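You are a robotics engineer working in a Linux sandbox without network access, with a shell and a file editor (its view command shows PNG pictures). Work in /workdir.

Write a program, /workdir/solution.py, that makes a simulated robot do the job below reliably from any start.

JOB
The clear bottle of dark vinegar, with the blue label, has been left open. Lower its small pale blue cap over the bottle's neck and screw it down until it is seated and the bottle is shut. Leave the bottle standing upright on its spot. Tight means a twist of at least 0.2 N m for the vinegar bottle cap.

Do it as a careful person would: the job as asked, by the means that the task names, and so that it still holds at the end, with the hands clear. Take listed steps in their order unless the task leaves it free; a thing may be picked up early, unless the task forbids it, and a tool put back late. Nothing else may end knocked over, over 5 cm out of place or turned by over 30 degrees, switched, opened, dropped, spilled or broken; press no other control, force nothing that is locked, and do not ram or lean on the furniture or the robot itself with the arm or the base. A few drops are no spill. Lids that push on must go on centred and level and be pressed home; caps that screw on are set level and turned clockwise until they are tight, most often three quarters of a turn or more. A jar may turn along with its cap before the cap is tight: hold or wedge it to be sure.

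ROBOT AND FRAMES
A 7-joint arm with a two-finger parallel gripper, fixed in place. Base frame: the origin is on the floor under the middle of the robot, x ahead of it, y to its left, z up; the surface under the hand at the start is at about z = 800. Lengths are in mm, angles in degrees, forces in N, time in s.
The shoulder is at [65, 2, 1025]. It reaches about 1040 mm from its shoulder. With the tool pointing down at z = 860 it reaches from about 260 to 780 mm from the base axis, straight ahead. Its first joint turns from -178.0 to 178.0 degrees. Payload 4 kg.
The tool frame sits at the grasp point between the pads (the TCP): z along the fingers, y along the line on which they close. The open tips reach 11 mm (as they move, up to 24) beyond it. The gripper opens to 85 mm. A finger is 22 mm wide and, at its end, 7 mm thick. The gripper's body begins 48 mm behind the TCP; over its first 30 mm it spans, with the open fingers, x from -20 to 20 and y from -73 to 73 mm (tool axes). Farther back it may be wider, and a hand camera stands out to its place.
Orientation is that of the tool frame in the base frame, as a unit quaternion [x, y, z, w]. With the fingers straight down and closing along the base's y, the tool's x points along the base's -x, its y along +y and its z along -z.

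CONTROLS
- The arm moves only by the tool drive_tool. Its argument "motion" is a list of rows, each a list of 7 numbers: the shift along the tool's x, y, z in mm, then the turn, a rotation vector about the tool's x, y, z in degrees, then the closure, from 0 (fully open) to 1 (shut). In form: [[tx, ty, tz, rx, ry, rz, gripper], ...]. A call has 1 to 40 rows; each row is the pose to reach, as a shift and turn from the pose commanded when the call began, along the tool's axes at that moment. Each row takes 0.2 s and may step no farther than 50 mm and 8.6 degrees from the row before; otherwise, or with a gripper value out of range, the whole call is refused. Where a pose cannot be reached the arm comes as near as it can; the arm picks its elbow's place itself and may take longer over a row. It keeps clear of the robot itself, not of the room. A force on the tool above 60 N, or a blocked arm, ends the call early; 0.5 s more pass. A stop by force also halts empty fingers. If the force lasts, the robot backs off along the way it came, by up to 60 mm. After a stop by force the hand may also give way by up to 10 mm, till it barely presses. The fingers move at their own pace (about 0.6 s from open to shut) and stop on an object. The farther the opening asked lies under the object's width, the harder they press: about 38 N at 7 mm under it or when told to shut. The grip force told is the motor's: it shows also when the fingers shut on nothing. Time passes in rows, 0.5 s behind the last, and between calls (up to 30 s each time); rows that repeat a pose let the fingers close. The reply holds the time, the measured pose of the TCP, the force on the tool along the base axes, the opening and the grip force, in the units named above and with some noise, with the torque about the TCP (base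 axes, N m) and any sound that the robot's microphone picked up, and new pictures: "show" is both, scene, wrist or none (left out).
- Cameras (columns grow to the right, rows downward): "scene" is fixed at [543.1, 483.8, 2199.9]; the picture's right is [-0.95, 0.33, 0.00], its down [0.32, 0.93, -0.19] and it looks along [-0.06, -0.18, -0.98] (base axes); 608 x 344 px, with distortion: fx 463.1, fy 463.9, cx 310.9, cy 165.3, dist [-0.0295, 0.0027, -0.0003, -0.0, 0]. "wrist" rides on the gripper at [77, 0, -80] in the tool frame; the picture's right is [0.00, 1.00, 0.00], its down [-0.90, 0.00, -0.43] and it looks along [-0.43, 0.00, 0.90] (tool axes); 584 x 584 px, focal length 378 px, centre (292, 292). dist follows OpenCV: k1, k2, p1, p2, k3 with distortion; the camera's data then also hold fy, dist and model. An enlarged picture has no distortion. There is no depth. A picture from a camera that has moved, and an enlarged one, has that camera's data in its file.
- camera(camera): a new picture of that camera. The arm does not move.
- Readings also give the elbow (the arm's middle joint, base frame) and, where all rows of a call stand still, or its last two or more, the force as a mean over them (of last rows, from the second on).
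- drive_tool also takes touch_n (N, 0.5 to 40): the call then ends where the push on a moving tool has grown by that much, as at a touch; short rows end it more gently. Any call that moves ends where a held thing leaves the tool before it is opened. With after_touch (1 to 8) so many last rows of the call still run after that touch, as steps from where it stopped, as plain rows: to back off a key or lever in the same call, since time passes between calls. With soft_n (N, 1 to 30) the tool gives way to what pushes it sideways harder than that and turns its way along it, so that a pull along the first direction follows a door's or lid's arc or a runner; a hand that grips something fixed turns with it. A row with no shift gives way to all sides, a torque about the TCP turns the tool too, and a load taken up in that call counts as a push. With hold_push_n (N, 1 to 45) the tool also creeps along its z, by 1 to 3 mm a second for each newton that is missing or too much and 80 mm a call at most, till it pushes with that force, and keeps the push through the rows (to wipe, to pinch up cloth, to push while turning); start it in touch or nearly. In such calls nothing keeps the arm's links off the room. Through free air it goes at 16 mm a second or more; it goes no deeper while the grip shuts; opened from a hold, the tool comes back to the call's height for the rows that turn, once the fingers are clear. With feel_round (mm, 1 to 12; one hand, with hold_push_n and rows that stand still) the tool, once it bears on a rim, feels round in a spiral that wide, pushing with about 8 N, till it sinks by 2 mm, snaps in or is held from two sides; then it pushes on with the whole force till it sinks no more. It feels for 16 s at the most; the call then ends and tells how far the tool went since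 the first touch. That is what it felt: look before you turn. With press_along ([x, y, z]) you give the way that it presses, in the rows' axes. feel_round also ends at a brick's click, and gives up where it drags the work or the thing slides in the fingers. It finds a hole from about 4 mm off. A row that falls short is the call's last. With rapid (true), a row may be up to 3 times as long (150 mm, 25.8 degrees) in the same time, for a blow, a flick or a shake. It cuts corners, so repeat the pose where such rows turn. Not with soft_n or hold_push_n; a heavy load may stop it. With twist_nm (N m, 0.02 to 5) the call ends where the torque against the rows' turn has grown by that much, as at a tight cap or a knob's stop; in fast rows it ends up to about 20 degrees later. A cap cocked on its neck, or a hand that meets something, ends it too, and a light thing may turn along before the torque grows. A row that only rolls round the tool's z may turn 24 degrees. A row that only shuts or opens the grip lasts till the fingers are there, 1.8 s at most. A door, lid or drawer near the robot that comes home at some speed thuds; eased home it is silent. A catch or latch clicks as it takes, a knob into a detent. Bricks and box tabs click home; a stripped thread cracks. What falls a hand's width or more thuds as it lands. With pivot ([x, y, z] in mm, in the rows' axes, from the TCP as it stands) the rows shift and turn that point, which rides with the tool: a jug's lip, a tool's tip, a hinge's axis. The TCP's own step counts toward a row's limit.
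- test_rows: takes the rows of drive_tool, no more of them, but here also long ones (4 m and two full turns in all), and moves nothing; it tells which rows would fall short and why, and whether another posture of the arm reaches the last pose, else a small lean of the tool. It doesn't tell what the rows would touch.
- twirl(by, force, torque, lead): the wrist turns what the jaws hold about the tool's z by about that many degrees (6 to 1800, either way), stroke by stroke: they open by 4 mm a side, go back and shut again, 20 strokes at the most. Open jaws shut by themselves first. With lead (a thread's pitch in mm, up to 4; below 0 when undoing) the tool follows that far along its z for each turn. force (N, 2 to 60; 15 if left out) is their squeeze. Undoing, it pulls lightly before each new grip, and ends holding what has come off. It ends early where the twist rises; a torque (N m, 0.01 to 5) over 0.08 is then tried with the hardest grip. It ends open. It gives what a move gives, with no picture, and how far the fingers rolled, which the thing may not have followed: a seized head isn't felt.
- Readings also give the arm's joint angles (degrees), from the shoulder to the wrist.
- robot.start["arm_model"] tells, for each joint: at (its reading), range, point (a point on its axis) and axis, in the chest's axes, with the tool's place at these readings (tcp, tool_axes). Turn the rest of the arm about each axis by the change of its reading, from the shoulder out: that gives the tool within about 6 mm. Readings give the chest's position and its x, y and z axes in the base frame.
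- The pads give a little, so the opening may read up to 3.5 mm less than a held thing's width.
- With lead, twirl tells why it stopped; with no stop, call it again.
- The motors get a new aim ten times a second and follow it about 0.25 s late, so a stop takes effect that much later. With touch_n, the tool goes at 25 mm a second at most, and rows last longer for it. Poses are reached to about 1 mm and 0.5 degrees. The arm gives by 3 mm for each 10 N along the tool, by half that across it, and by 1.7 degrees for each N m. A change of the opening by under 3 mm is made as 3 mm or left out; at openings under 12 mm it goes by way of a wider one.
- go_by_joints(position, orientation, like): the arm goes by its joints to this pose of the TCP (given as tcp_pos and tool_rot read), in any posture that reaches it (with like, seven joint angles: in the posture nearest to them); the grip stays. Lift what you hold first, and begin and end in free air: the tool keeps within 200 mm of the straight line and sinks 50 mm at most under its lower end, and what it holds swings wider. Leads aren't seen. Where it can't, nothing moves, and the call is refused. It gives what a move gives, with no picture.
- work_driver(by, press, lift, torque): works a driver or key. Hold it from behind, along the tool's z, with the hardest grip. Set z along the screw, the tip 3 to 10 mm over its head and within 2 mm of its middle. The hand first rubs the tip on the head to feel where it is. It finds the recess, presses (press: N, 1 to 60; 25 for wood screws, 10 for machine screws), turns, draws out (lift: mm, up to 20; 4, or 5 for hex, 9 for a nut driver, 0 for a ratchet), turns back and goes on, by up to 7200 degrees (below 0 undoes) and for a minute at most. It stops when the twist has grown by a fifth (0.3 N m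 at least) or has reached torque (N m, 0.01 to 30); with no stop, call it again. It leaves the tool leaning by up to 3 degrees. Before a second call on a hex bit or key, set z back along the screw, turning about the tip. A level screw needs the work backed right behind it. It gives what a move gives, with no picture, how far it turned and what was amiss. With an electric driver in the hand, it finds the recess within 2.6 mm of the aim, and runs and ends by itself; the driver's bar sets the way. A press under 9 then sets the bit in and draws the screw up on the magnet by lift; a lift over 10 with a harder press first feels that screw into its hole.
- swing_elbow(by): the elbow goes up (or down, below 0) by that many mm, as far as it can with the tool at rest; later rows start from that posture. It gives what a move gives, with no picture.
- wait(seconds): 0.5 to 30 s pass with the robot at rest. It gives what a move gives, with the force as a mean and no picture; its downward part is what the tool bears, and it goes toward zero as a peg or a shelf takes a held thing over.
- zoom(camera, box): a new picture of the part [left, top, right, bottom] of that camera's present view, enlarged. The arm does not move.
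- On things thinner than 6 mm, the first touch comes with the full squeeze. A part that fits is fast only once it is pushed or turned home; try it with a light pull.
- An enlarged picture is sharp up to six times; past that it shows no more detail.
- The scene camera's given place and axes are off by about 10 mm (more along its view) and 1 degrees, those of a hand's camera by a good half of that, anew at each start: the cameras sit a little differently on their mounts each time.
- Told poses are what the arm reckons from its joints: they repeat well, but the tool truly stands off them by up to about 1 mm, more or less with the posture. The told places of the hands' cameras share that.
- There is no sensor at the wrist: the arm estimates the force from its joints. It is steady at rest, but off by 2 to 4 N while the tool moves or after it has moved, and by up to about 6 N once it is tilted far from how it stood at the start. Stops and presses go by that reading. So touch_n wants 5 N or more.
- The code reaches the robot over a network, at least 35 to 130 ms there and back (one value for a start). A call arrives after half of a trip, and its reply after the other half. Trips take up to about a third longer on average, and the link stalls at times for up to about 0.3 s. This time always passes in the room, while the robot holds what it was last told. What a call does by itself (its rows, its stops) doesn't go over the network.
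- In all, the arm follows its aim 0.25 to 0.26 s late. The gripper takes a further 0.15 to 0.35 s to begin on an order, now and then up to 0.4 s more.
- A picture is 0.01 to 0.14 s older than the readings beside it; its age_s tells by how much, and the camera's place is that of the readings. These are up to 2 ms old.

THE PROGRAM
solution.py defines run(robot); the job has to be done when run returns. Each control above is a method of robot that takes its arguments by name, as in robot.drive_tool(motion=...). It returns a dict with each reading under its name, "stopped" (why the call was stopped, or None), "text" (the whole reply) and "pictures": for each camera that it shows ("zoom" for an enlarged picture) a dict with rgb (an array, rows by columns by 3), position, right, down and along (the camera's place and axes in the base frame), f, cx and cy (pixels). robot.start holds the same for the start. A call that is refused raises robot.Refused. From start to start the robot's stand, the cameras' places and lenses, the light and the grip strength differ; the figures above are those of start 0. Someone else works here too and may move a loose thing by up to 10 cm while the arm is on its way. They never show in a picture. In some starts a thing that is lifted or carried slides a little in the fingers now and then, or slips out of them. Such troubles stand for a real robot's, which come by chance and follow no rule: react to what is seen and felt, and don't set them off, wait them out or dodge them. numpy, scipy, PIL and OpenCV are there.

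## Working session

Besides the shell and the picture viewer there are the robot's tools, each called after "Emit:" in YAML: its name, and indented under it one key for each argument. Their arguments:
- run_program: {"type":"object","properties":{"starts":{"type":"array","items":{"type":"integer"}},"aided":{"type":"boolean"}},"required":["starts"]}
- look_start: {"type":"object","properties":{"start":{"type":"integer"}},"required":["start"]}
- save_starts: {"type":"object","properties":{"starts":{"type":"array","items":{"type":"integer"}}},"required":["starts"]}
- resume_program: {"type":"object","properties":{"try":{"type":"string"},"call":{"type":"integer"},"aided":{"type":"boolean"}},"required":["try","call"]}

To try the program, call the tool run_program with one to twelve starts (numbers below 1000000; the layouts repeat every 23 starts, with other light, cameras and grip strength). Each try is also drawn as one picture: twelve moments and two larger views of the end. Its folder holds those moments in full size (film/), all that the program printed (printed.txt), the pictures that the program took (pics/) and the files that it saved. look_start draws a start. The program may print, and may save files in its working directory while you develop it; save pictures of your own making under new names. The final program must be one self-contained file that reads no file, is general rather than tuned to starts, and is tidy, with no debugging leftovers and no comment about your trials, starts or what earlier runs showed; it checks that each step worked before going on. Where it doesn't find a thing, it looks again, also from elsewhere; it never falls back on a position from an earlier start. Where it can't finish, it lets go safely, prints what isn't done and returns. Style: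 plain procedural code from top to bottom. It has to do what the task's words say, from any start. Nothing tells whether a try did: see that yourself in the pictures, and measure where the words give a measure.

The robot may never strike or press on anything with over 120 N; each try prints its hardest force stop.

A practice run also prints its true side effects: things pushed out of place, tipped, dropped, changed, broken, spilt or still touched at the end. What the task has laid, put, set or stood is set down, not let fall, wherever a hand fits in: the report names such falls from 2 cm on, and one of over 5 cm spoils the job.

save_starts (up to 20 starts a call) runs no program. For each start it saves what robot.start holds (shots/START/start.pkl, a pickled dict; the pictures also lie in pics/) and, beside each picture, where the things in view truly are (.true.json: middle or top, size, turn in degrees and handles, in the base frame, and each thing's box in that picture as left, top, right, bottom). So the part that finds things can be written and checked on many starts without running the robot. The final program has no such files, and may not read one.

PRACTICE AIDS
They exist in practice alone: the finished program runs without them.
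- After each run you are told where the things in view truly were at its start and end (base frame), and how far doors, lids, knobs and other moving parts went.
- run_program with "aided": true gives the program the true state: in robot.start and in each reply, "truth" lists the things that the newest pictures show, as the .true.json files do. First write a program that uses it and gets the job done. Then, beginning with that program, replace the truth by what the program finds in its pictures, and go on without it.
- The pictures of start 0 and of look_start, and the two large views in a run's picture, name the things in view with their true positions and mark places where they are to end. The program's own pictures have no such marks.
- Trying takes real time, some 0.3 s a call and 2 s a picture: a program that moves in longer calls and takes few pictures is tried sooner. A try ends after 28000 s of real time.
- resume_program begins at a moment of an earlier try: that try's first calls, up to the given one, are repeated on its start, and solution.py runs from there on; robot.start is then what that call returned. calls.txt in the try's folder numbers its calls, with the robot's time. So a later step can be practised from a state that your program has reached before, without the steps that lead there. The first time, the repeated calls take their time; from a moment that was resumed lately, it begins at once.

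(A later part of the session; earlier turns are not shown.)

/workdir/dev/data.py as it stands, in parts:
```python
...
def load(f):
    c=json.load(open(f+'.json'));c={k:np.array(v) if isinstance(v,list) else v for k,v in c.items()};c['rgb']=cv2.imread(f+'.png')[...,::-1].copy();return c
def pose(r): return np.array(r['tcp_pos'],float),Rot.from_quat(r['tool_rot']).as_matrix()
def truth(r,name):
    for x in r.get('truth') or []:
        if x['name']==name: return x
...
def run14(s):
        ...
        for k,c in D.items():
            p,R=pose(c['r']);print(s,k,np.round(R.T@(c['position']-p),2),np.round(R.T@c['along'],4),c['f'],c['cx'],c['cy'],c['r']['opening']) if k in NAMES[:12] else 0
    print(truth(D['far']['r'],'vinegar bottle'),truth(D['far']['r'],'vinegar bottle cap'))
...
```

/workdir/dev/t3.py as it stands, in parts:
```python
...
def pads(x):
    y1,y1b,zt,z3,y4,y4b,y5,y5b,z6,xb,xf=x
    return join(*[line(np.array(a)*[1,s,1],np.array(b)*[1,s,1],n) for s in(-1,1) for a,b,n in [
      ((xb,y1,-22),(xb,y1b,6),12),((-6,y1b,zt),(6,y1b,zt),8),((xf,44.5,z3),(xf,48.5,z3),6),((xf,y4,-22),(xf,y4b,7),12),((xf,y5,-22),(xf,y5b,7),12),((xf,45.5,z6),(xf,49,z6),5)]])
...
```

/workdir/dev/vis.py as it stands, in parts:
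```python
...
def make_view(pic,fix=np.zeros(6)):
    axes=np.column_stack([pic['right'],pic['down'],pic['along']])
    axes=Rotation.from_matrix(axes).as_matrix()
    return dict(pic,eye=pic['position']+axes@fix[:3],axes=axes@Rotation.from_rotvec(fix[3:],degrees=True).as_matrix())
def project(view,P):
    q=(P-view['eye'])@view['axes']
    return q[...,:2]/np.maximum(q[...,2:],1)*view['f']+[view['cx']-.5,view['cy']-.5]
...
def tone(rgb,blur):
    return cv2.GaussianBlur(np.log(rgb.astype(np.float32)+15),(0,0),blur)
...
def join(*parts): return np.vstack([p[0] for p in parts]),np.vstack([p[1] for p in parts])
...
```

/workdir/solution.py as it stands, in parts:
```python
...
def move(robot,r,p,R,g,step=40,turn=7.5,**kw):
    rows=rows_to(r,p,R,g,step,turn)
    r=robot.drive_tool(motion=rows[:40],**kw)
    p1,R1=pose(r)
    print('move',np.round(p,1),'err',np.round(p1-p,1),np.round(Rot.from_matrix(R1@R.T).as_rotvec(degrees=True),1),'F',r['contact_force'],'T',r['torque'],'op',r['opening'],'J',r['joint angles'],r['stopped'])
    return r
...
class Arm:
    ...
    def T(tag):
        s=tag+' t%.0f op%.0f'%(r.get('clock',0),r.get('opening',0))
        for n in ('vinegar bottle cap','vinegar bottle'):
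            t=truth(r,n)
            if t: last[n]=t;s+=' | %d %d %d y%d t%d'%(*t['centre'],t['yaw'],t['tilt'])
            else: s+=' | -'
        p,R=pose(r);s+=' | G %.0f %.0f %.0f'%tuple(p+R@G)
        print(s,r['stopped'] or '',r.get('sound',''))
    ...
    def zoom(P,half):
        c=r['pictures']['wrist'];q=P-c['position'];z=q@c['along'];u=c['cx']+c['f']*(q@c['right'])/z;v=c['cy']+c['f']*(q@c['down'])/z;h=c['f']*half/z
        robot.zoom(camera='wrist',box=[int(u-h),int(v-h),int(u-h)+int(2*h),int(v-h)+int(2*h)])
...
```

```bash
cd /workdir; export OMP_NUM_THREADS=1; cat >> dev/vis.py <<'E'
TABLE=800
def tints(view):
    red,green,blue=cv2.split(tone(view['rgb'],1))
    tint=np.dstack([blue-red,green-(red+blue)/2]);flat=tint[::3,::3].reshape(-1,2);cast=np.zeros(2)
    for width in (.25,.15,.1):
        cast=np.median(flat[np.abs(flat-cast).max(1)<width],0)
    return (tint-cast).astype(np.float32)
def cap_spots(view):
    t=tints(view);like=np.exp(-((t[...,0]-.22)/.13)**4-((t[...,1]-.02)/.05)**4).astype(np.float32)
    x,y=np.meshgrid(np.arange(-200,950,3.),np.arange(-900,900,3.))
    P=np.dstack([x,y,np.full_like(x,TABLE+30)]);uv=project(view,P).astype(np.float32)
    top=cv2.remap(like,uv[...,0],uv[...,1],cv2.INTER_LINEAR)
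    r=3*np.hypot(*np.mgrid[-15:16,-15:16]);disc,ring=r<14,(r>32)&(r<45)
    score=cv2.filter2D(top,-1,(disc/disc.sum()-1.5*ring/ring.sum()).astype(np.float32))
    peak=(score==cv2.dilate(score,np.ones((21,21))))&(score>.3)
    return sorted(zip(score[peak],P[peak]),key=lambda s:-s[0])
E
cat > dev/t8.py <<'E'
from data import *;from vis import *
def show(tag,v,C,hid=''):
    sp=cap_spots(v);uv=project(v,C);h,w=v['rgb'].shape[:2];ins=0<uv[0]<w and 0<uv[1]<h
    return tag+('' if ins else '(out)')+hid+' '+' '.join('%.2f@%d'%(a,np.linalg.norm((b-C)[:2])) for a,b in sp[:3])
for s in range(40):
    st=pickle.load(open(f'shots/{s}/start.pkl','rb'));T={}
    for k in('scene','wrist'):
        t=json.load(open(f'shots/{s}/pics/000_{k}.true.json'));t=t['things'] if isinstance(t,dict) else t
        T[k]={x['name']:x for x in t}
    B=np.array((T['scene'].get('vinegar bottle'))['centre']) if 'vinegar bottle' in T['scene'] else None
    C=np.r_[B[:2]-[176,407],831] if B is not None else np.array((T['scene'].get('vinegar bottle cap') or T['wrist']['vinegar bottle cap'])['centre'])
    c=st['pictures']
    print(s,c['scene'].get('model'),c['scene'].get('dist',[0])[0],c['wrist']['f'],c['wrist'].get('dist',''),*[show(k[0],make_view(c[k]),C,'' if 'vinegar bottle cap' in T[k] else '(hid)')+' |' for k in('scene','wrist')])
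for s in S:
    D=run14(s);C=np.array(truth(D['far']['r'],'vinegar bottle cap')['centre'])
    print(s,show('s',make_view(load(f'runs/014_start{s}/pics/003_scene')),C),*['| '+show(k,make_view(D[k]),C) for k in('far','over','app120','app50')])
E
python3 dev/t8.py
```

```text
0 radial -0.0295 377.5  s 0.72@25 | w 1.00@1 |
1 radial -0.0295 377.5  s(hid) 0.77@28 0.49@391 | w(hid) 1.00@37 0.79@414 0.54@479 |
2 radial -0.0295 377.5  s 0.71@12 | w 0.99@9 0.58@434 |
3 radial -0.0295 377.5  s(hid) 0.74@9 0.30@415 | w(hid) 0.70@428 0.54@488 0.42@464 |
4 radial -0.0295 377.5  s 0.69@10 | w 0.99@5 |
5 radial -0.0295 377.5  s 0.70@16 0.51@414 | w 1.00@21 0.67@458 0.34@419 |
6 radial -0.0295 377.5  s 0.86@472 0.70@39 0.40@614 | w 0.99@37 0.83@427 0.53@468 |
7 radial -0.0295 377.5  s 0.90@28 0.57@403 | w 0.97@8 |
8 radial -0.0295 377.5  s 0.92@7 0.89@438 | w 0.95@13 0.46@432 0.38@483 |
9 radial -0.0295 377.5  s 0.88@409 0.78@21 0.47@789 | w 0.98@15 0.66@422 |
10 radial -0.0295 377.5  s 0.93@28 0.85@395 | w 0.99@8 0.48@424 0.35@453 |
11 radial -0.0295 377.5  s 0.96@8 0.75@412 0.39@301 | w 1.00@14 |
12 radial -0.0295 377.5  s 0.75@17 | w 0.99@6 |
13 radial -0.0295 377.5  s 0.89@15 0.70@410 | w 1.00@7 |
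14 radial -0.0295 377.5  s(hid) 0.70@11 0.31@250 | w(hid) 0.99@28 0.68@425 0.52@487 |
15 radial -0.0295 377.5  s 0.91@7 0.82@423 | w 1.00@3 0.31@451 |
16 radial -0.0295 377.5  s 0.96@10 0.85@413 | w 0.99@12 0.45@444 |
17 radial -0.0295 377.5  s 0.76@26 0.55@423 | w 0.69@25 0.59@452 |
18 radial -0.0295 377.5  s 0.87@27 0.73@434 0.40@342 | w 0.99@2 |
19 radial -0.0295 377.5  s 0.76@9 0.39@392 | w 0.98@7 0.65@411 0.65@439 |
20 radial -0.0295 377.5  s 0.65@15 0.34@425 | w 1.00@3 0.62@455 0.53@417 |
21 radial -0.0295 377.5  s 0.70@13 0.59@422 0.31@501 | w 0.96@1 0.45@447 |
22 radial -0.0295 377.5  s 0.96@14 0.74@429 0.46@757 | w 1.00@11 |
23 radial -0.0295 377.5  s(hid) 0.84@429 | w(hid) 0.98@31 0.71@428 0.69@471 |
24 radial -0.0295 377.5  s(hid) 0.87@420 0.81@8 0.35@554 | w(hid) 0.99@6 0.72@404 0.48@445 |
25 radial -0.0295 377.5  s 0.96@5 0.80@433 | w 1.00@2 |
26 radial -0.0295 377.5  s 0.97@2 0.60@426 0.35@338 | w 0.99@5 0.57@408 |
27 radial -0.0295 377.5  s 0.93@10 0.72@428 | w 0.99@16 0.61@440 |
28 radial -0.0295 377.5  s 0.82@397 0.65@22 0.42@499 | w 0.99@5 |
29 radial -0.0295 377.5  s 0.95@13 0.79@407 0.35@299 | w 1.00@6 0.69@441 0.65@410 |
30 radial -0.0295 377.5  s 0.65@29 | w 0.94@11 |
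31 radial -0.0295 377.5  s 0.76@24 | w 0.99@15 |
32 radial -0.0295 377.5  s 0.70@14 0.47@157 0.32@398 | w 0.99@14 0.59@449 |
33 radial -0.0295 377.5  s 0.88@20 0.75@397 0.36@469 | w 0.99@13 |
34 radial -0.0295 377.5  s 0.82@15 0.71@415 | w 0.96@14 |
35 radial -0.0295 377.5  s 0.89@17 0.80@420 | w 0.94@5 0.60@402 0.57@428 |
36 radial -0.0295 377.5  s 0.69@420 0.68@5 | w 0.91@10 0.57@441 |
37 radial -0.0295 377.5  s 0.85@21 0.54@418 0.30@419 | w 0.99@21 0.56@438 0.43@398 |
38 radial -0.0295 377.5  s 0.90@12 0.82@437 | w 0.94@13 0.44@429 0.32@461 |
39 radial -0.0295 377.5  s(hid) 0.89@435 0.74@7 0.38@578 | w(hid) 0.99@14 0.79@411 0.48@483 |
0 s 0.68@25 | far(out) 0.52@405 0.41@452 | over 0.99@6 | app120 0.92@2 0.70@449 0.67@655 | app50 0.84@14 0.69@558 0.48@792
1 s 0.77@28 0.48@391 | far(out) 0.61@421 0.44@512 | over 1.00@11 0.56@625 0.31@505 | app120 0.91@22 0.50@458 0.31@316 | app50 0.78@49 0.69@6
3 s 0.73@9 | far(out) 0.49@405 0.38@444 | over 1.00@10 | app120 0.91@15 0.67@410 0.62@615 | app50 0.82@33 0.34@593 0.31@784
4 s 0.69@10 | far(out) 0.54@405 0.53@451 | over 1.00@3 0.48@539 | app120 0.95@3 | app50 0.88@10
5 s 0.68@16 0.48@414 | far(out) 0.51@418 0.46@468 | over 0.99@7 0.63@425 0.57@545 | app120 0.89@15 0.66@602 0.59@456 | app50 0.80@36 0.72@6 0.31@606
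6 s 0.84@472 0.72@39 0.40@614 | far(out) 0.60@422 0.39@481 | over 0.99@7 0.77@448 0.37@515 | app120 0.87@26 0.71@539 0.62@795 | app50 0.73@68 0.72@2 0.38@509
7 s 0.76@31 0.57@403 | far(out) 0.63@418 0.58@470 | over 1.00@9 0.55@581 | app120 0.91@13 0.55@425 0.36@292 | app50 0.84@26 0.30@463
8 s 0.94@7 0.86@438 | far(out) 0.60@428 0.38@524 | over 0.99@12 0.73@450 0.58@536 | app120 0.88@27 0.67@503 0.55@643 | app50 0.76@60 0.72@3 0.35@491
9 s 0.87@408 0.80@21 0.54@789 | far(out) 0.58@419 0.36@460 | over 1.00@6 | app120 0.89@21 0.72@487 0.72@729 | app50 0.79@45 0.74@3 0.63@680
10 s 0.95@29 0.84@394 0.38@296 | far(out) 0.61@423 0.56@472 | over 1.00@11 0.40@572 | app120 0.91@15 0.48@421 0.41@308 | app50 0.84@29 0.38@512 0.33@440
11 s 0.95@8 0.77@412 0.38@303 | far(out) 0.52@410 0.45@468 | over 0.99@10 0.67@421 0.49@491 | app120 0.90@15 0.45@443 0.38@548 | app50 0.79@43 0.71@5 0.35@406
12 s 0.72@17 | far(out) 0.60@417 0.52@465 | over 0.99@10 0.53@573 | app120 0.92@13 0.46@411 | app50 0.83@35
```

```bash
cd /workdir; cp solution.py dev/collect14.py; cat > dev/sol.py <<'E'
"""Screw the pale blue cap onto the open vinegar bottle, which stays where it stands.

Lengths are in mm, angles in degrees, forces in N. Things are found by colour and then
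measured by fitting their outlines to the edges in enlarged pictures.
"""
import cv2
import numpy as np
from scipy.optimize import least_squares
from scipy.spatial.transform import Rotation

UP = np.array([0.0, 0.0, 1.0])
TABLE = 800.0                      # rough height of the counter; only guides the search
SHOULDER = np.array([60.0, 0.0])   # the arm's shoulder, seen from above

CAP_HALF = 13.1                    # half the height of the cap's wall
NECK_RADIUS = 13.5
BODY_RADIUS = 31.0
BOTTLE_HEIGHT = 198.0
LABEL_DROP = 118.0                 # from the neck's rim down to the label's dark band

GRASP = np.array([0.0, 0.0, 12.0])  # point of the tool that is put on the cap's axis
TIPS = np.array([10.5, 0.0, 23.5])  # lowest edge of the nearly shut, leaning finger tips
GRASP_HEIGHT = 7.0                 # of that point over the cap's middle
TILT = 40.0                        # the bottle is out of reach of a hand that points down
STROKE = (40.0, 10.0)              # the hand's headings at the bottle, from the bottle's bearing
POSTURE = np.array([15, 10, -20, 100, 0, 45, -140])


class Unfinished(Exception):
    """The job cannot go on."""


class CapLost(Exception):
    """The cap is not where the hand expects it and has to be fetched anew."""


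# ---------------------------------------------------------------- geometry

def unit(v):
    return v / np.linalg.norm(v, axis=-1, keepdims=True)


def heading(azimuth):
    return np.array([np.cos(np.radians(azimuth)), np.sin(np.radians(azimuth)), 0.0])


def bearing(point):
    return np.degrees(np.arctan2(point[1] - SHOULDER[1], point[0] - SHOULDER[0]))


def angle_between(a, b):
    return np.degrees(np.arccos(np.clip(a @ b, -1, 1)))


def tool_axes(azimuth, tilt=TILT):
    """Fingers leaning from straight down toward the azimuth, closing level, camera beneath."""
    z = np.sin(np.radians(tilt)) * heading(azimuth) - np.cos(np.radians(tilt)) * UP
    y = heading(azimuth + 90)
    return np.column_stack([np.cross(y, z), y, z])


# ---------------------------------------------------------------- outlines

def outline(*curves):
    """Points and tangents of some curves."""
    return np.vstack(curves), np.vstack([unit(np.gradient(c, axis=0)) for c in curves])


def facing(eye, centre, axis):
    """Directions across the axis: toward the eye, and sideways."""
    side = unit(np.cross(axis, eye - centre))
    return np.cross(side, axis), side


def ring(front, side, start, end, count):
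    angles = np.linspace(start, end, count)[:, None]
    return np.cos(angles) * front + np.sin(angles) * side


def pad_outline(point, axes):
    """Edges of the fully open finger pads."""
    edges = [((-11, 42.6, -22), (-11, 42.6, 6), 12), ((-6, 42.6, 11), (6, 42.6, 11), 8),
             ((11, 44, 7.85), (11, 48, 7.85), 8), ((11, 44, -22), (11, 44, 5), 12),
             ((11, 49.1, -22), (11, 49.1, 5), 12), ((11, 45, -26.3), (11, 48.5, -26.3), 6)]
    return outline(*[point + (np.linspace(a, b, n) * [1, s, 1] - GRASP) @ axes.T
                     for s in (-1, 1) for a, b, n in edges])


def neck_outline(eye, top, walls=True):
    front, side = facing(eye, top, UP)
    curves = [top + NECK_RADIUS * ring(front, side, -np.pi, 0.97 * np.pi, 60)]
    if walls:
        edge = np.arccos(NECK_RADIUS / ((eye - top) @ front))
        for out in NECK_RADIUS * ring(front, side, -edge, edge, 2):
            curves.append(top + out - np.linspace(2, 16, 16)[:, None] * UP)
    return outline(*curves)


def cap_outline(eye, middle, axis):
    """The slightly tapered cap with its domed top; the axis points out of the top."""
    front, side = facing(eye, middle, axis)
    foot, top = middle - CAP_HALF * axis, middle + CAP_HALF * axis
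    distance = (eye - middle) @ front
    edge = np.arccos(min(18 / distance, 0.9))
    curves = [foot + 18.2 * ring(front, side, -0.88 * edge, 0.88 * edge, 24),
              top + 16.5 * ring(front, side, -1.2, 1.2, 20)]
    curves += [np.linspace(foot + axis + 18.4 * out, top - 3.2 * axis + 17.7 * out, 14)
               for out in ring(front, side, -edge, edge, 2)]
    if (eye - foot) @ axis < 0:
        curves.append(foot + 18.2 * ring(-front, side, -1.2, 1.2, 20))
    else:
        across = np.sin(np.linspace(-1.2, 1.2, 20))[:, None]
        depth = np.sqrt(1 - across ** 2)
        dome = 0.8
        behind = np.clip((eye - top) @ axis / distance * 16.5 / (2 * dome), -depth, depth)
        curves.append(top + 16.5 * (across * side - behind * front)
                      + dome * (depth ** 2 - behind ** 2) * axis)
    return outline(*curves)


# ---------------------------------------------------------------- pictures

def make_view(picture, mount=np.zeros(6)):
    """A picture with its camera's pose, corrected by the shift and turn of its mount."""
    told = Rotation.from_matrix(np.column_stack([picture[k] for k in ('right', 'down', 'along')]))
    return dict(picture, eye=picture['position'] + told.apply(mount[:3]),
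                axes=(told * Rotation.from_rotvec(mount[3:], degrees=True)).as_matrix())


def project(view, points):
    local = (points - view['eye']) @ view['axes']
    flat = local[..., :2] / np.maximum(local[..., 2:], 1)
    return flat * view['f'] + [view['cx'] - 0.5, view['cy'] - 0.5]


def draw(view, shape):
    """Pixels and pixel normals of an outline."""
    points, tangents = shape
    pixels = project(view, points)
    along = unit(project(view, points + 0.05 * tangents) - pixels)
    return pixels, along[:, ::-1] * [1, -1]


def sample(image, pixels, outside=0.0):
    pixels = pixels.astype(np.float32)
    return cv2.remap(image, pixels[..., 0], pixels[..., 1], cv2.INTER_LINEAR, borderValue=[outside] * 4)


def tones(view, blur):
    return cv2.GaussianBlur(np.log(view['rgb'].astype(np.float32) + 15), (0, 0), blur)


def tints(view):
    """How much bluer and how much greener than the picture's greys each pixel is."""
    red, green, blue = cv2.split(tones(view, 1))
    tint = np.dstack([blue - red, green - (red + blue) / 2])
    some = tint[::3, ::3].reshape(-1, 2)
    cast = np.zeros(2, np.float32)
    for width in (0.25, 0.15, 0.1):
        greys = some[np.abs(some - cast).max(1) < width]
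        cast = np.median(greys, 0) if len(greys) else cast
    return cv2.split(tint - cast)


def cap_colour(view):
    blue, green = tints(view)
    return np.exp(-((blue - 0.22) / 0.13) ** 4 - ((green - 0.02) / 0.05) ** 4)


def label_colour(view):
    blue, green = tints(view)
    return np.clip((blue - 0.25) / 0.2, 0, 1) * (np.abs(green) < 0.15)


def slide(view, shapes, across, deep, step):
    """For each outline, the shift that lays it best along the picture's edges, and its score."""
    middle = shapes[0][0].mean(0)
    distance = np.linalg.norm(middle - view['eye'])
    ray = (middle - view['eye']) / distance
    grain = step * view['f'] / distance
    image = tones(view, max(0.7, 0.35 * grain))
    dx, dy = cv2.Sobel(image, -1, 1, 0) / 8, cv2.Sobel(image, -1, 0, 1) / 8
    xx, yy, xy = (dx * dx).sum(2), (dy * dy).sum(2), (dx * dy).sum(2)
    power = xx + yy + max(3 * np.median(xx + yy), 1e-5)
    field = cv2.GaussianBlur(np.dstack([(xx - yy) / power, 2 * xy / power]), (0, 0), max(0.6, 0.5 * grain))

    right = unit(np.cross(view['axes'][:, 1], ray))
    steps = np.arange(-across, across + step / 2, step)
    grid = (steps[:, None, None] * right + steps[:, None] * np.cross(ray, right)).reshape(-1, 3)
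    depth_step = step * distance / np.linalg.norm(shapes[0][0] - middle, axis=1).max()
    count = round(deep / depth_step)
    shifts = [grid + k * depth_step * ray for k in range(-count, count + 1)]
    found = []
    for shape in shapes:
        nx, ny = draw(view, shape)[1].T
        wanted = np.column_stack([nx * nx - ny * ny, 2 * nx * ny]) / len(nx)
        scores = np.concatenate([np.tensordot(sample(field, project(view, shape[0] + s[:, None])), wanted)
                                 for s in shifts])
        found.append((np.vstack(shifts)[scores.argmax()], scores.max()))
    return found


def nearest_edges(image, pixels, normals, reach):
    """The strongest edge along each normal, and whether there is one."""
    offsets = np.arange(-np.ceil(reach) - 2, np.ceil(reach) + 2.1, 0.5)
    lines = pixels[:, None] + offsets[:, None] * normals[:, None]
    along = normals[:, None, ::-1] * [1, -1]
    profile = np.mean([sample(image, lines + k * along, np.nan) for k in range(-2, 3)], 0)
    slope = np.nan_to_num(np.linalg.norm(profile[:, 2:] - profile[:, :-2], axis=2))
    before, here, after, offsets = slope[:, :-2], slope[:, 1:-1], slope[:, 2:], offsets[2:-2]
    peaks = here * (here > before) * (here >= after)
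    best = np.arange(len(pixels)), (peaks * np.exp(-0.5 * (offsets / reach) ** 2)).argmax(1)
    bend = np.minimum(before - 2 * here + after, -1e-9)[best]
    seen = peaks[best] > 0.012
    offset = np.where(seen, offsets[best[1]] + 0.25 * (before - after)[best] / bend, 0)
    return pixels + offset[:, None] * normals, seen


def fit(view, drawing, guess, spread, first_reach):
    """Refine the numbers that drawing() takes; also the share of the outline that lies on edges."""
    image = tones(view, 0.8)
    numbers = guess
    for reach in np.geomspace(max(first_reach, 3), 2, 6):
        pixels, normals = drawing(numbers)
        edges, seen = nearest_edges(image, pixels, normals, reach)

        def misses(x):
            return ((drawing(x)[0] - edges) * normals).sum(1) * seen

        def cost(x):
            miss = misses(x) * 4 / reach
            return np.r_[np.sign(miss) * np.sqrt(np.log1p(miss ** 2)), (x - guess) / spread]

        numbers = least_squares(cost, numbers, max_nfev=12).x
    return numbers, np.mean(seen & (np.abs(misses(numbers)) < 1.2))


def pixels_per_mm(view, point):
    return view['f'] / ((point - view['eye']) @ view['axes'][:, 2])


def fit_neck(view, guess, across, deep):
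    """The middle of the neck's rim, or None."""
    step = max(0.7, across / 25)
    (shift, score), = slide(view, [neck_outline(view['eye'], guess)], across, deep, step)
    top, share = fit(view, lambda x: draw(view, neck_outline(view['eye'], x, walls=False)),
                     guess + shift, np.full(3, 20.0), 1.2 * step * pixels_per_mm(view, guess))
    note('neck', top, score, share)
    return top if score > 0.4 and share > 0.65 else None


def fit_cap(view, guess, axes, across, deep):
    """The cap's middle and its axis, which lies near one of the given ones; or None."""
    step = max(0.7, across / 15)
    slid = slide(view, [cap_outline(view['eye'], guess, axis) for axis in axes], across, deep, step)
    best, best_share = None, 0.65
    for k in np.argsort([-score for _, score in slid])[:3]:
        def axis(x):
            return Rotation.from_rotvec(x[3:], degrees=True).apply(axes[k])

        x, share = fit(view, lambda x: draw(view, cap_outline(view['eye'], x[:3], axis(x))),
                       np.r_[guess + slid[k][0], 0, 0, 0], np.array([20, 20, 20, 8, 8, 8]),
                       1.5 * step * pixels_per_mm(view, guess))
        note('cap', x[:3], axis(x), slid[k][1], share)
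        if share > best_share:
            best, best_share = (x[:3], axis(x)), share
    return best


def cap_spots(view):
    """Places on the counter with a patch of the cap's colour and size, likeliest first."""
    x, y = np.meshgrid(np.arange(-200, 950, 3.0), np.arange(-900, 900, 3.0))
    ground = np.dstack([x, y, np.full_like(x, TABLE + 30)])
    radius = 3 * np.hypot(*np.mgrid[-15:16, -15:16])
    disc, around = radius < 14, (radius > 32) & (radius < 45)
    score = cv2.filter2D(sample(cap_colour(view), project(view, ground)), -1,
                         disc / disc.sum() - 1.5 * around / around.sum())
    peaks = (score == cv2.dilate(score, np.ones((21, 21)))) & (score > 0.3)
    return ground[peaks][np.argsort(-score[peaks])]


def neck_spots(view):
    """Places where a neck would be if a dark blue patch were the bottle's label, likeliest first."""
    mask = cv2.morphologyEx((label_colour(view) > 0.7).astype(np.uint8), cv2.MORPH_CLOSE, np.ones((9, 9)))
    _, _, boxes, centres = cv2.connectedComponentsWithStats(mask)
    spots = []
    for box, (u, v) in zip(boxes[1:], centres[1:]):
        ray = view['axes'] @ [(u - view['cx']) / view['f'], (v - view['cy']) / view['f'], 1]
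        depth = (TABLE + BOTTLE_HEIGHT - LABEL_DROP - view['eye'][2]) / min(ray[2], -1e-3)
        area = box[4] * (depth / view['f']) ** 2
        if depth < 900 and 300 < area < 5000:
            label = view['eye'] + depth * ray
            spots.append((abs(np.log(area / 1400)),
                          label + 0.8 * BODY_RADIUS * unit(ray * [1, 1, 0]) + LABEL_DROP * UP))
    return [spot for _, spot in sorted(spots, key=lambda s: s[0])]


def label_band(view, neck):
    """The label's dark band, unwrapped degree by degree; NaN where it is not in view."""
    out = np.array([heading(a) for a in range(360)])
    points = neck + BODY_RADIUS * out - np.arange(LABEL_DROP - 12, LABEL_DROP + 10)[:, None, None] * UP
    band = sample(label_colour(view), project(view, points), np.nan)
    band[:, out @ facing(view['eye'], neck, UP)[0] < 0.55] = np.nan
    return band


def label_turn(before, now):
    """How far the bottle has turned clockwise between two bands."""
    turns = np.arange(-30, 61)
    gaps = [np.abs(before - np.roll(now, turn, 1)) for turn in turns]
    return turns[np.argmin([(np.nansum(gap) + 10) / (np.isfinite(gap).sum() + 10) for gap in gaps])]


# ---------------------------------------------------------------- the arm

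def hand_pose(arm):
    axes = Rotation.from_quat(arm['reply']['tool_rot']).as_matrix()
    return arm['reply']['tcp_pos'] + axes @ GRASP, axes


def drive(arm, poses, **options):
    """Run through poses of the grasp point, reckoned from the pose last aimed at."""
    point, axes = arm['aim']
    rows = [np.r_[axes.T @ (p - point), Rotation.from_matrix(axes.T @ a).as_rotvec(degrees=True),
                  arm['closure']].tolist() for p, a in poses]
    arm['reply'] = arm['robot'].drive_tool(motion=rows, pivot=GRASP.tolist(), **options)
    arm['aim'] = hand_pose(arm) if arm['reply']['stopped'] else poses[-1]
    if arm['holding'] and arm['reply']['opening'] < 28:
        raise CapLost('the cap slipped out of the fingers')
    return arm['reply']['stopped']


def path(start, end, step, turn=6.0):
    rotation = Rotation.from_matrix(end[1] @ start[1].T).as_rotvec()
    count = int(max(np.linalg.norm(end[0] - start[0]) / step, np.degrees(np.linalg.norm(rotation)) / turn)) + 1
    return [(start[0] + k * (end[0] - start[0]), Rotation.from_rotvec(k * rotation).as_matrix() @ start[1])
            for k in np.arange(1, count + 1) / count]


def move(arm, point, axes, step=35.0, within=6.0, **options):
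    """A straight move through free air, repeated till the hand is near enough."""
    for _ in range(5):
        arm['aim'] = hand_pose(arm)
        poses = path(arm['aim'], (point, axes), step)[:38]
        stopped = drive(arm, poses + poses[-1:] * 2, **options)
        miss = np.linalg.norm(hand_pose(arm)[0] - point)
        if stopped and miss > 6:
            raise Unfinished(f'the arm was stopped on its way ({stopped})')
        if miss < within:
            return
    if miss > 6:
        raise Unfinished('the arm does not reach its goal')


def rise(arm, height):
    point, axes = hand_pose(arm)
    if point[2] < height:
        move(arm, np.r_[point[:2], height], axes)


def set_opening(arm, opening):
    arm['closure'], arm['holding'] = 1 - opening / 85, False
    drive(arm, [arm['aim']])


def grip_cap(arm):
    set_opening(arm, 0)
    if not 31 < arm['reply']['opening'] < 40:
        raise CapLost('the fingers missed the cap')
    arm['holding'] = True


def look(arm, camera='wrist'):
    picture = arm['robot'].camera(camera=camera)['pictures'][camera]
    return dict(make_view(picture, arm['mounts'][camera]), camera=camera)


def enlarge(arm, view, point, half_width):
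    """An enlarged picture of the surroundings of a point."""
    size = np.array(view['rgb'].shape[1::-1])
    width = int(np.clip(2 * half_width * pixels_per_mm(view, point), 60, size.min()))
    corner = np.clip(project(view, point) - width / 2, 0, size - width).astype(int)
    reply = arm['robot'].zoom(camera=view['camera'], box=[*corner.tolist(), *(corner + width).tolist()])
    return make_view(reply['pictures']['zoom'], arm['mounts'][view['camera']])


# ---------------------------------------------------------------- finding things

def calibrate(arm, view):
    """Find how the wrist camera sits on its mount from the open fingers in its picture."""
    shape = pad_outline(*hand_pose(arm))
    told = make_view(view)
    (shift, score), = slide(told, [shape], 21, 21, 0.7)
    mount, share = fit(view, lambda x: draw(make_view(view, x), shape), np.r_[-shift @ told['axes'], 0, 0, 0],
                       np.array([8, 8, 8, 0.6, 0.6, 0.6]), 6)
    note('mount', mount, score, share)
    if share > 0.75:
        arm['mounts']['wrist'] = mount
    return share > 0.75


def spot_neck(arm, view):
    for spot in neck_spots(view)[:3]:
        neck = fit_neck(enlarge(arm, view, spot, 55), spot, 32, 60)
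        if neck is not None:
            return neck
    return None


def survey(arm):
    """Look along the counter till the camera is calibrated and the bottle's open neck is found."""
    calibrated, neck = False, None
    for way, azimuth in ((35, 65), (25, 45), (45, 85), (0, 20), (-30, -10), (65, 105)):
        axes = tool_axes(azimuth, 35)
        position = 480 * heading(way) + (TABLE + 330) * UP
        try:
            arm['reply'] = arm['robot'].go_by_joints(
                position=(position - axes @ GRASP).tolist(), orientation=Rotation.from_matrix(axes).as_quat().tolist(),
                like=(POSTURE + [way - 35, 0, 0, 0, 0, 0, 0]).tolist())
        except arm['robot'].Refused:
            continue
        move(arm, position, axes)
        view = look(arm)
        calibrated = calibrated or calibrate(arm, view)
        if neck is None:
            neck = spot_neck(arm, dict(make_view(view, arm['mounts']['wrist']), camera='wrist'))
        if calibrated and neck is not None:
            return neck
    raise Unfinished('the open bottle was not found' if calibrated else 'the wrist camera could not be calibrated')


def spot_cap(arm, camera, near=None):
    view = look(arm, camera)
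    spots = cap_spots(view)
    if near is not None:
        spots = sorted((s for s in spots if np.linalg.norm(s - near) < 170), key=lambda s: np.linalg.norm(s - near))
    for spot in spots[:3]:
        cap = fit_cap(enlarge(arm, view, spot, 50), spot, [UP], 20, 50)
        if cap is not None:
            return cap
    return None


def find_cap(arm):
    """Look from above, and then with the hand's camera from one place after another."""
    cap = spot_cap(arm, 'scene')
    for way in (20, 45, -5, -30):
        if cap is not None:
            break
        rise(arm, TABLE + 280)
        move(arm, 450 * heading(way) + (TABLE + 280) * UP, tool_axes(way + 60, 5))
        cap = spot_cap(arm, 'wrist') or spot_cap(arm, 'scene')
    if cap is None:
        raise Unfinished('the cap was not found')
    return cap


def cap_at_hand(arm, view, pitches=(0, -6, 6, -12, 12, -18, 18), offset=-GRASP_HEIGHT * UP):
    """The cap between or just ahead of the fingers, or None."""
    point, axes = hand_pose(arm)
    leans = [Rotation.from_rotvec(pitch * axes[:, 1], degrees=True).apply(UP) for pitch in pitches]
    return fit_cap(view, point + offset, leans, 9, 9)


# ---------------------------------------------------------------- the steps

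def pick_cap(arm):
    """Close in on the cap, looking again at each stage, and lift it."""
    set_opening(arm, 72)
    middle, _ = find_cap(arm)
    middle[2] = TABLE + 30
    axes = tool_axes(bearing(middle) + 70)
    stand_off = middle + GRASP_HEIGHT * UP - 190 * axes[:, 2]
    move(arm, np.r_[stand_off[:2], max(stand_off[2], hand_pose(arm)[0][2] - 60)], axes)
    back = 190
    for _ in range(8):
        move(arm, middle + GRASP_HEIGHT * UP - back * axes[:, 2], axes, step=25)
        if back > 100:
            cap = spot_cap(arm, 'wrist', middle)
        else:
            view = look(arm)
            cap = fit_cap(enlarge(arm, view, middle, 36), middle, [UP], 10, 10)
        if cap is None and back > 100:
            raise CapLost('the cap is no longer where it was seen')
        if cap is None:
            back = 190
            continue
        if back < 100:
            break
        back = 50 if np.linalg.norm(cap[0] - middle) < 45 else 190
        middle = cap[0]
        axes = tool_axes(bearing(middle) + 70)
    else:
        raise CapLost('the cap does not keep still')
    point = cap[0] + GRASP_HEIGHT * UP
    move(arm, point, axes, step=12, within=1.0)
    cap = cap_at_hand(arm, look(arm), [0])
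    if cap is None:
        raise CapLost('the cap is not between the fingers')
    point = cap[0] + GRASP_HEIGHT * UP
    if np.linalg.norm(point - hand_pose(arm)[0]) > 1.2:
        move(arm, point, axes, within=1.0)
    grip_cap(arm)
    move(arm, point + 60 * UP, axes, step=20)


def level_pose(arm, cap, foot, azimuth):
    """The hand's pose that holds the cap level with its lower end at the given point."""
    point, axes = hand_pose(arm)
    offset, axis = (cap[0] - CAP_HALF * cap[1] - point) @ axes, cap[1] @ axes
    tilt = np.clip(np.degrees(np.arctan2(-axis[0], -axis[2])), TILT - 10, TILT + 15)
    level = tool_axes(azimuth, tilt)
    return foot - level @ offset, level


def held_cap(arm, view):
    cap = cap_at_hand(arm, view)
    if cap is None:
        raise Unfinished('the cap cannot be made out in the fingers')
    return cap


def put_cap_on(arm, neck):
    """Carry the cap to the bottle and lower it over the neck. Returns the neck's place."""
    azimuth = bearing(neck) + STROKE[0]
    rise(arm, neck[2] + 50)
    move(arm, neck - 130 * heading(bearing(neck) + 20) + 90 * UP, tool_axes(bearing(neck) + 20))
    view = look(arm)
    seen = fit_neck(enlarge(arm, view, neck, 40), neck, 15, 25)
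    neck = spot_neck(arm, view) if seen is None else seen
    if neck is None:
        raise Unfinished('the bottle is no longer in view')
    azimuth = bearing(neck) + STROKE[0] - 5
    cap = held_cap(arm, view)
    for attempt in range(6):
        move(arm, *level_pose(arm, cap, neck + 20 * UP, azimuth), step=25)
        close = enlarge(arm, look(arm), neck + 14 * UP, 42)
        cap, seen = held_cap(arm, close), fit_neck(close, neck, 9, 10)
        if seen is None:
            continue
        neck = seen
        point, axes = level_pose(arm, cap, neck, azimuth)
        move(arm, point + 3 * UP, axes, step=10, within=0.45)
        note('over', hand_pose(arm)[0] - point)
        arm['aim'] = hand_pose(arm)
        drive(arm, path(arm['aim'], (point - 26 * UP, axes), 2), touch_n=6)
        depth = point[2] - hand_pose(arm)[0][2]
        note('depth', depth)
        if depth > 15:
            drive(arm, [(hand_pose(arm)[0], axes)] * 2)
            set_opening(arm, 47)
            return neck
        move(arm, point + 6 * UP, axes, step=10)
        cap = held_cap(arm, look(arm))
    raise Unfinished('the cap does not go over the neck')


def pressed(point, azimuth, push, aside=np.zeros(3), contact=GRASP):
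    """The pose to aim at so that the yielding arm pushes straight down on a point with a force."""
    place = point - tool_axes(azimuth) @ (contact - GRASP)
    return place + aside - push * (0.18 * heading(azimuth) + 1.17 * UP), tool_axes(azimuth, TILT - 0.115 * push)


def load(arm, point):
    """The push on the bottle, and the moment on the hand about a point of the bottle's axis."""
    reply = arm['reply']
    force = np.array(reply['contact_force'])
    return force[2], reply['torque'] + np.cross((reply['tcp_pos'] - point) / 1000, force)


def inspect(arm, neck, middle):
    """Bring the open hand round to the start of a stroke and measure the cap and the label."""
    move(arm, middle + GRASP_HEIGHT * UP, tool_axes(bearing(neck) + STROKE[0]), within=2)
    view = look(arm)
    cap = cap_at_hand(arm, view, [0])
    if cap is None or angle_between(cap[1], UP) > 6:
        raise Unfinished('the cap does not sit level on the neck')
    return cap[0], label_band(view, np.r_[cap[0][:2], neck[2]])


def run_down(arm, neck):
    """Turn the cap stroke by stroke till the bottle, held by a light push, starts to turn along."""
    first, last = bearing(neck) + np.array(STROKE)
    middle, band = inspect(arm, neck, neck - 6 * UP)
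    for stroke in range(30):
        point = middle + GRASP_HEIGHT * UP
        move(arm, point, tool_axes(first), within=0.6)
        arm['aim'] = point, tool_axes(first)
        grip_cap(arm)
        poses = [pressed(point, first, push) for push in (4, 8, 11, 11)]
        poses += [pressed(point, azimuth, 11) for azimuth in np.linspace(first, last, 9)[1:]]
        drive(arm, poses + poses[-1:])
        note('stroke', stroke, *load(arm, point - BOTTLE_HEIGHT * UP), hand_pose(arm)[0] - point)
        drive(arm, [pressed(point, last, push) for push in (6, 2, 0, 0)])
        set_opening(arm, 47)
        middle, now = inspect(arm, neck, middle)
        note('after', middle - neck, label_turn(band, now))
        if label_turn(band, now) > 5:
            return middle, band
    raise Unfinished('the cap turns without seating')


def note(*words):
    print(*[np.round(w, 2) if isinstance(w, (np.ndarray, np.floating, float)) else w for w in words])


def run(robot):
    arm = {'robot': robot, 'reply': robot.start, 'closure': 0.0, 'holding': False,
           'mounts': {'wrist': np.zeros(6), 'scene': np.zeros(6)}}
    neck = survey(arm)
    pick_cap(arm)
    neck = put_cap_on(arm, neck)
    middle, band = run_down(arm, neck)
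    note('STATE', arm['mounts']['wrist'], neck, middle)
E
cat > dev/wrap.py <<'E'


# ---- development wrapper
import pickle as _pk, traceback as _tb
_LOG = []; _NOTES = []
class _Rec:
    def __init__(s, robot): s.r = robot; s.start = robot.start; s.Refused = robot.Refused
    def __getattr__(s, n):
        def f(**kw):
            r = getattr(s.r, n)(**kw); _LOG.append((n, kw, {k: v for k, v in r.items() if k != 'pictures'}))
            if r.get('stopped') or r.get('sound'): note('  !', n, r.get('stopped'), r.get('sound', ''))
            return r
        return f
def _truth():
    if not _LOG: return ''
    t = {x['name']: x for x in _LOG[-1][2].get('truth') or []}
    return ' '.join('%s[%d %d %d y%d t%d]' % (k[0], *t[n]['centre'], t[n]['yaw'], t[n]['tilt']) for k, n in (('c', 'vinegar bottle cap'), ('b', 'vinegar bottle')) if n in t)
def note(*words):
    np.set_printoptions(suppress=True)
    _NOTES.append('%d ' % len(_LOG) + ' '.join(str(np.round(w, 2) if isinstance(w, (np.ndarray, np.floating, float)) else w) for w in words) + ' ' + _truth())
_run = run
def run(robot):
    try: _run(_Rec(robot))
    except Exception: print(_tb.format_exc()[-600:])
    finally:
        _pk.dump(_LOG, open('log.pkl', 'wb')); open('notes.txt', 'w').write('\n'.join(_NOTES) + '\n')
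E
cat dev/sol.py dev/wrap.py > solution.py
cat > dev/t9.py <<'E'
from data import *;import sol,time
from sol import *
np.set_printoptions(suppress=True,linewidth=200)
ba=pickle.load(open('dev/ba.pkl','rb'));sol.note=lambda *a:None
for s in S:
    D=run14(s);N=np.array(truth(D['far']['r'],'vinegar bottle')['centre'])+[0,0,99.];t=time.time()
    arm={'reply':D['far']['r'],'mounts':{}};ok=calibrate(arm,D['far']);m=arm['mounts']['wrist']
    o=[np.round(x-N).astype(int).tolist() for k in('far','mid','carry') for x in neck_spots(make_view(D[k],m))[:2]]
    print(s,ok,o,[np.round(fit_neck(make_view(D[k],m),N+3,9,10)-N,1).tolist() for k in('midz','near1z','ab1z')],'%.1fs'%(time.time()-t))
    o=[]
    for k in('grip','up','ab1','ab3','on'):
        arm['reply']=D[k]['r'];c=cap_at_hand(arm,make_view(D[k],m));tr=truth(D[k]['r'],'vinegar bottle cap')
        o.append(c and '%s t%.1f/%d'%(np.round(c[0]-tr['centre'],1),angle_between(c[1],UP),tr['tilt']))
    print('   ',*o,'%.1fs'%(time.time()-t))
E
OMP_NUM_THREADS=1 python3 dev/t9.py
```

```text
0 True [[-452, 361, 0], [2, 0, 0], [2, 0, 0], [0, -5, 0]] [[0.6, 0.4, -1.4], [0.5, 0.3, -0.3], [0.2, -0.4, -0.3]] 2.7s
    [-0.5 -0.7 -1.1] t0.5/0 [-0.1 -0.3 -0.8] t2.4/0 [-0.3 -0.  -0.3] t0.4/1 [-0.4  0.3 -0.8] t0.6/1 [ 0.4 -0.5 -0.6] t0.8/1 9.6s
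1 True [[-12, -16, 0], [-3, -3, 0], [-10, -6, 0]] [[-0.5, -0.4, -0.2], [-0.6, -0.3, -0.0], [-1.0, 0.2, 0.1]] 2.2s
    [-0.6  0.4 -1. ] t0.9/0 [-1.1  0.6 -0.7] t1.2/0 [-0.8 -0.2 -0.1] t0.8/0 [-0.3 -0.5  0.3] t0.9/1 [-0.8 -0.1 -0.7] t1.0/0 9.6s
3 True [[-457, 375, 0], [4, 2, 0], [1, -2, 0], [-3, -3, 0]] [[0.5, -1.2, 0.1], [0.6, -1.1, 0.0], [0.3, -0.5, -0.3]] 1.9s
    [ 0.1 -0.2 -0.5] t1.4/0 [ 0.1  1.1 -1. ] t1.5/1 [ 0.1  0.1 -0.7] t1.3/1 [ 0.2  0.9 -0.5] t1.3/1 [0.3 0.  0.3] t0.8/1 8.7s
4 True [[1, 0, 0], [1, -2, 0], [-4, -5, 0]] [[0.0, 0.2, -0.8], [-0.3, -0.0, -0.5], [-0.4, -0.1, -0.3]] 2.2s
    [-0.6  0.7 -1.6] t2.6/0 [-0.7  0.4 -1. ] t2.2/0 [ 0.2 -0.5 -0.7] t4.5/5 [-0.3 -0.2 -0.2] t8.6/9 [ 0.1  0.2 -0.3] t8.5/9 9.9s
5 True [[-443, 306, 0], [3, 0, 0], [-2, -3, 0]] [[0.2, 0.5, -1.0], [0.4, -0.2, -0.3], [-0.1, 0.0, -0.7]] 2.0s
    [-0.7  0.5 -1.5] t1.4/0 [-0.7 -0.3 -0.8] t1.4/0 [ 0.4  0.9 -1.3] t0.5/1 [ 0.   0.6 -1.7] t0.9/1 [ 0.4  0.7 -1.6] t1.2/0 9.1s
6 True [[-455, 372, 0], [4, 5, 0], [0, 1, 0], [-1, -1, 0]] [[-0.5, -0.5, 1.0], [-0.3, -0.1, 0.3], [-0.6, 0.2, 0.4]] 2.1s
    [ 0.1  0.6 -1. ] t0.5/0 [ 0.3  0.7 -0.6] t0.6/0 [-0.2  0.8  0.1] t0.8/0 [-0.6  0.9 -0.5] t0.5/0 [-0.7  0.2  0.6] t0.7/1 8.3s
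7 True [[5, 6, 0], [3, 0, 0], [-2, -4, 0]] [[1.5, 0.2, 0.8], [1.3, 0.2, 0.7], [1.3, 0.2, 0.4]] 1.9s
    [ 1.  -0.1 -0.6] t1.0/0 [ 0.7  0.7 -1.6] t1.7/0 [1.4 0.1 0.2] t0.9/0 [ 0.7  0.9 -0.7] t1.8/1 [ 1.2 -0.7 -0.1] t0.9/0 8.0s
8 True [[-11, -11, 0], [-444, 322, 0], [-4, 1, 0], [-9, -5, 0]] [[-0.8, 0.1, 0.9], [-0.5, 0.7, 0.1], [-0.3, 0.3, -0.0]] 1.8s
    [ 0.6  1.  -1.4] t1.6/0 [ 0.5 -0.1  0.3] t1.8/0 [ 0.1  0.9 -1. ] t0.6/0 [ 0.3  0.6 -0.8] t0.6/0 [ 0.2  0.8 -0.8] t0.5/0 8.6s
9 True [[-11, -14, 0], [-453, 378, 0], [-2, -2, 0], [-4, -3, 0]] [[0.8, 1.2, -0.2], [0.2, 0.6, -0.0], [0.8, 0.9, 0.8]] 2.0s
    [ 0.3 -0.3 -0.4] t0.9/0 [ 0.8  0.3 -0.8] t1.9/0 [-0.1  0.7  0.6] t0.9/0 [ 0.2  1.4 -0.9] t1.7/1 [ 0.   1.  -0.9] t1.7/0 8.3s
10 True [[4, 2, 0], [5, 0, 0], [-3, -5, 0]] [[2.0, -0.1, -0.3], [1.5, -0.5, -0.6], [0.7, 0.2, -0.8]] 1.8s
    [-0.1  0.9 -1.9] t2.2/0 [-0.2  0.5 -0.6] t2.1/0 [ 1.   1.4 -1.3] t1.1/1 [ 1.1  0.8 -1. ] t1.1/1 [ 0.6 -0.2 -0.3] t1.7/1 7.9s
11 True [[3, 3, 0], [-438, 301, 0], [2, 3, 0], [-4, -2, 0]] [[-0.8, 0.0, 1.1], [-0.5, 0.3, 0.4], [0.2, 0.2, 0.5]] 1.8s
    [-0.3  0.2 -0.6] t1.6/0 [-0.1  0.6 -0.4] t0.6/0 [-0.1  1.1 -0.8] t0.7/0 [ 0.   0.6 -0.8] t0.5/0 [ 0.5  0.7 -1.2] t0.6/0 7.8s
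12 True [[2, 2, 0], [0, -1, 0], [-6, -4, 0]] [[0.1, 1.0, -0.5], [-0.2, 0.7, -0.3], [-0.9, 0.9, -0.2]] 1.7s
    [-0.7  1.1 -0.7] t1.3/0 [-0.9  0.7  0.1] t1.3/0 [-0.3  0.9 -0.7] t1.0/0 [ 0.   1.6 -0.9] t0.9/0 [ 0.2  1.4 -0.6] t1.0/0 7.8s
```

Emit:
run_program:
  starts: [1]
  aided: true

```text
start 1: the program ran to its end; ended at 165 s after 107 calls; force stops 0; side effects: none; picture: runs/015_start1/film.png
truly, at the start (base frame, mm): vinegar bottle middle [558.0, 619.0, 899.0], turned -31.0 degrees; glass wok lid middle [189.0, 374.0, 839.0], turned -45.0 degrees
truly, at the end (base frame, mm): vinegar bottle middle [557.0, 616.0, 899.0], turned -47.0 degrees; vinegar bottle cap middle [557.0, 616.0, 990.0], turned 31.0 degrees; salt jar lid middle [489.0, 659.0, 896.0], turned to -0.0 degrees (shut 0.0, open 85.0); oil jug lid middle [426.0, 717.0, 962.0], turned to -0.0 degrees (shut 0.0, open 85.0); glass salt jar middle [477.0, 659.0, 845.0], turned -179.0 degrees; large soup bowl middle [589.0, 484.0, 855.0], turned 105.0 degrees; glass oil jug middle [416.0, 713.0, 877.0], turned -160.0 degrees; white china plate middle [591.0, 486.0, 823.0], turned -41.0 degrees; steel plate middle [594.0, 489.0, 812.0], turned -45.0 degrees; piece of raw pork middle [444.0, 448.0, 824.0]; small rice bowl middle [443.0, 445.0, 828.0], turned -65.0 degrees; sugar jar lid middle [361.0, 793.0, 896.0], turned to -0.0 degrees (shut 0.0, open 85.0); glass sugar jar middle [349.0, 790.0, 845.0], turned -167.0 degrees; dish soap pump middle [301.0, 842.0, 1042.0], slid to -0.0 (shut 0.0, open 16.0); leek middle [477.0, 316.0, 829.0], turned -45.0 degrees; dip dish middle [771.0, 325.0, 815.0], turned -45.0 degrees
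truly, parts that move: kitchen scale tare button slides from 0 (shut) to 2 (open) mm: -0 at the start, -0 to -0 on the way, -0 at the end; salt jar lid turns from 0 (shut) to 85 (open) degrees: -0 at the start, -0 to -0 on the way, -0 at the end; oil jug lid turns from 0 (shut) to 85 (open) degrees: -0 at the start, -0 to -0 on the way, -0 at the end; sugar jar lid turns from 0 (shut) to 85 (open) degrees: -0 at the start, -0 to -0 on the way, -0 at the end; dish soap pump slides from 0 (shut) to 16 (open) mm: -0 at the start, -0 to -0 on the way, -0 at the end
```

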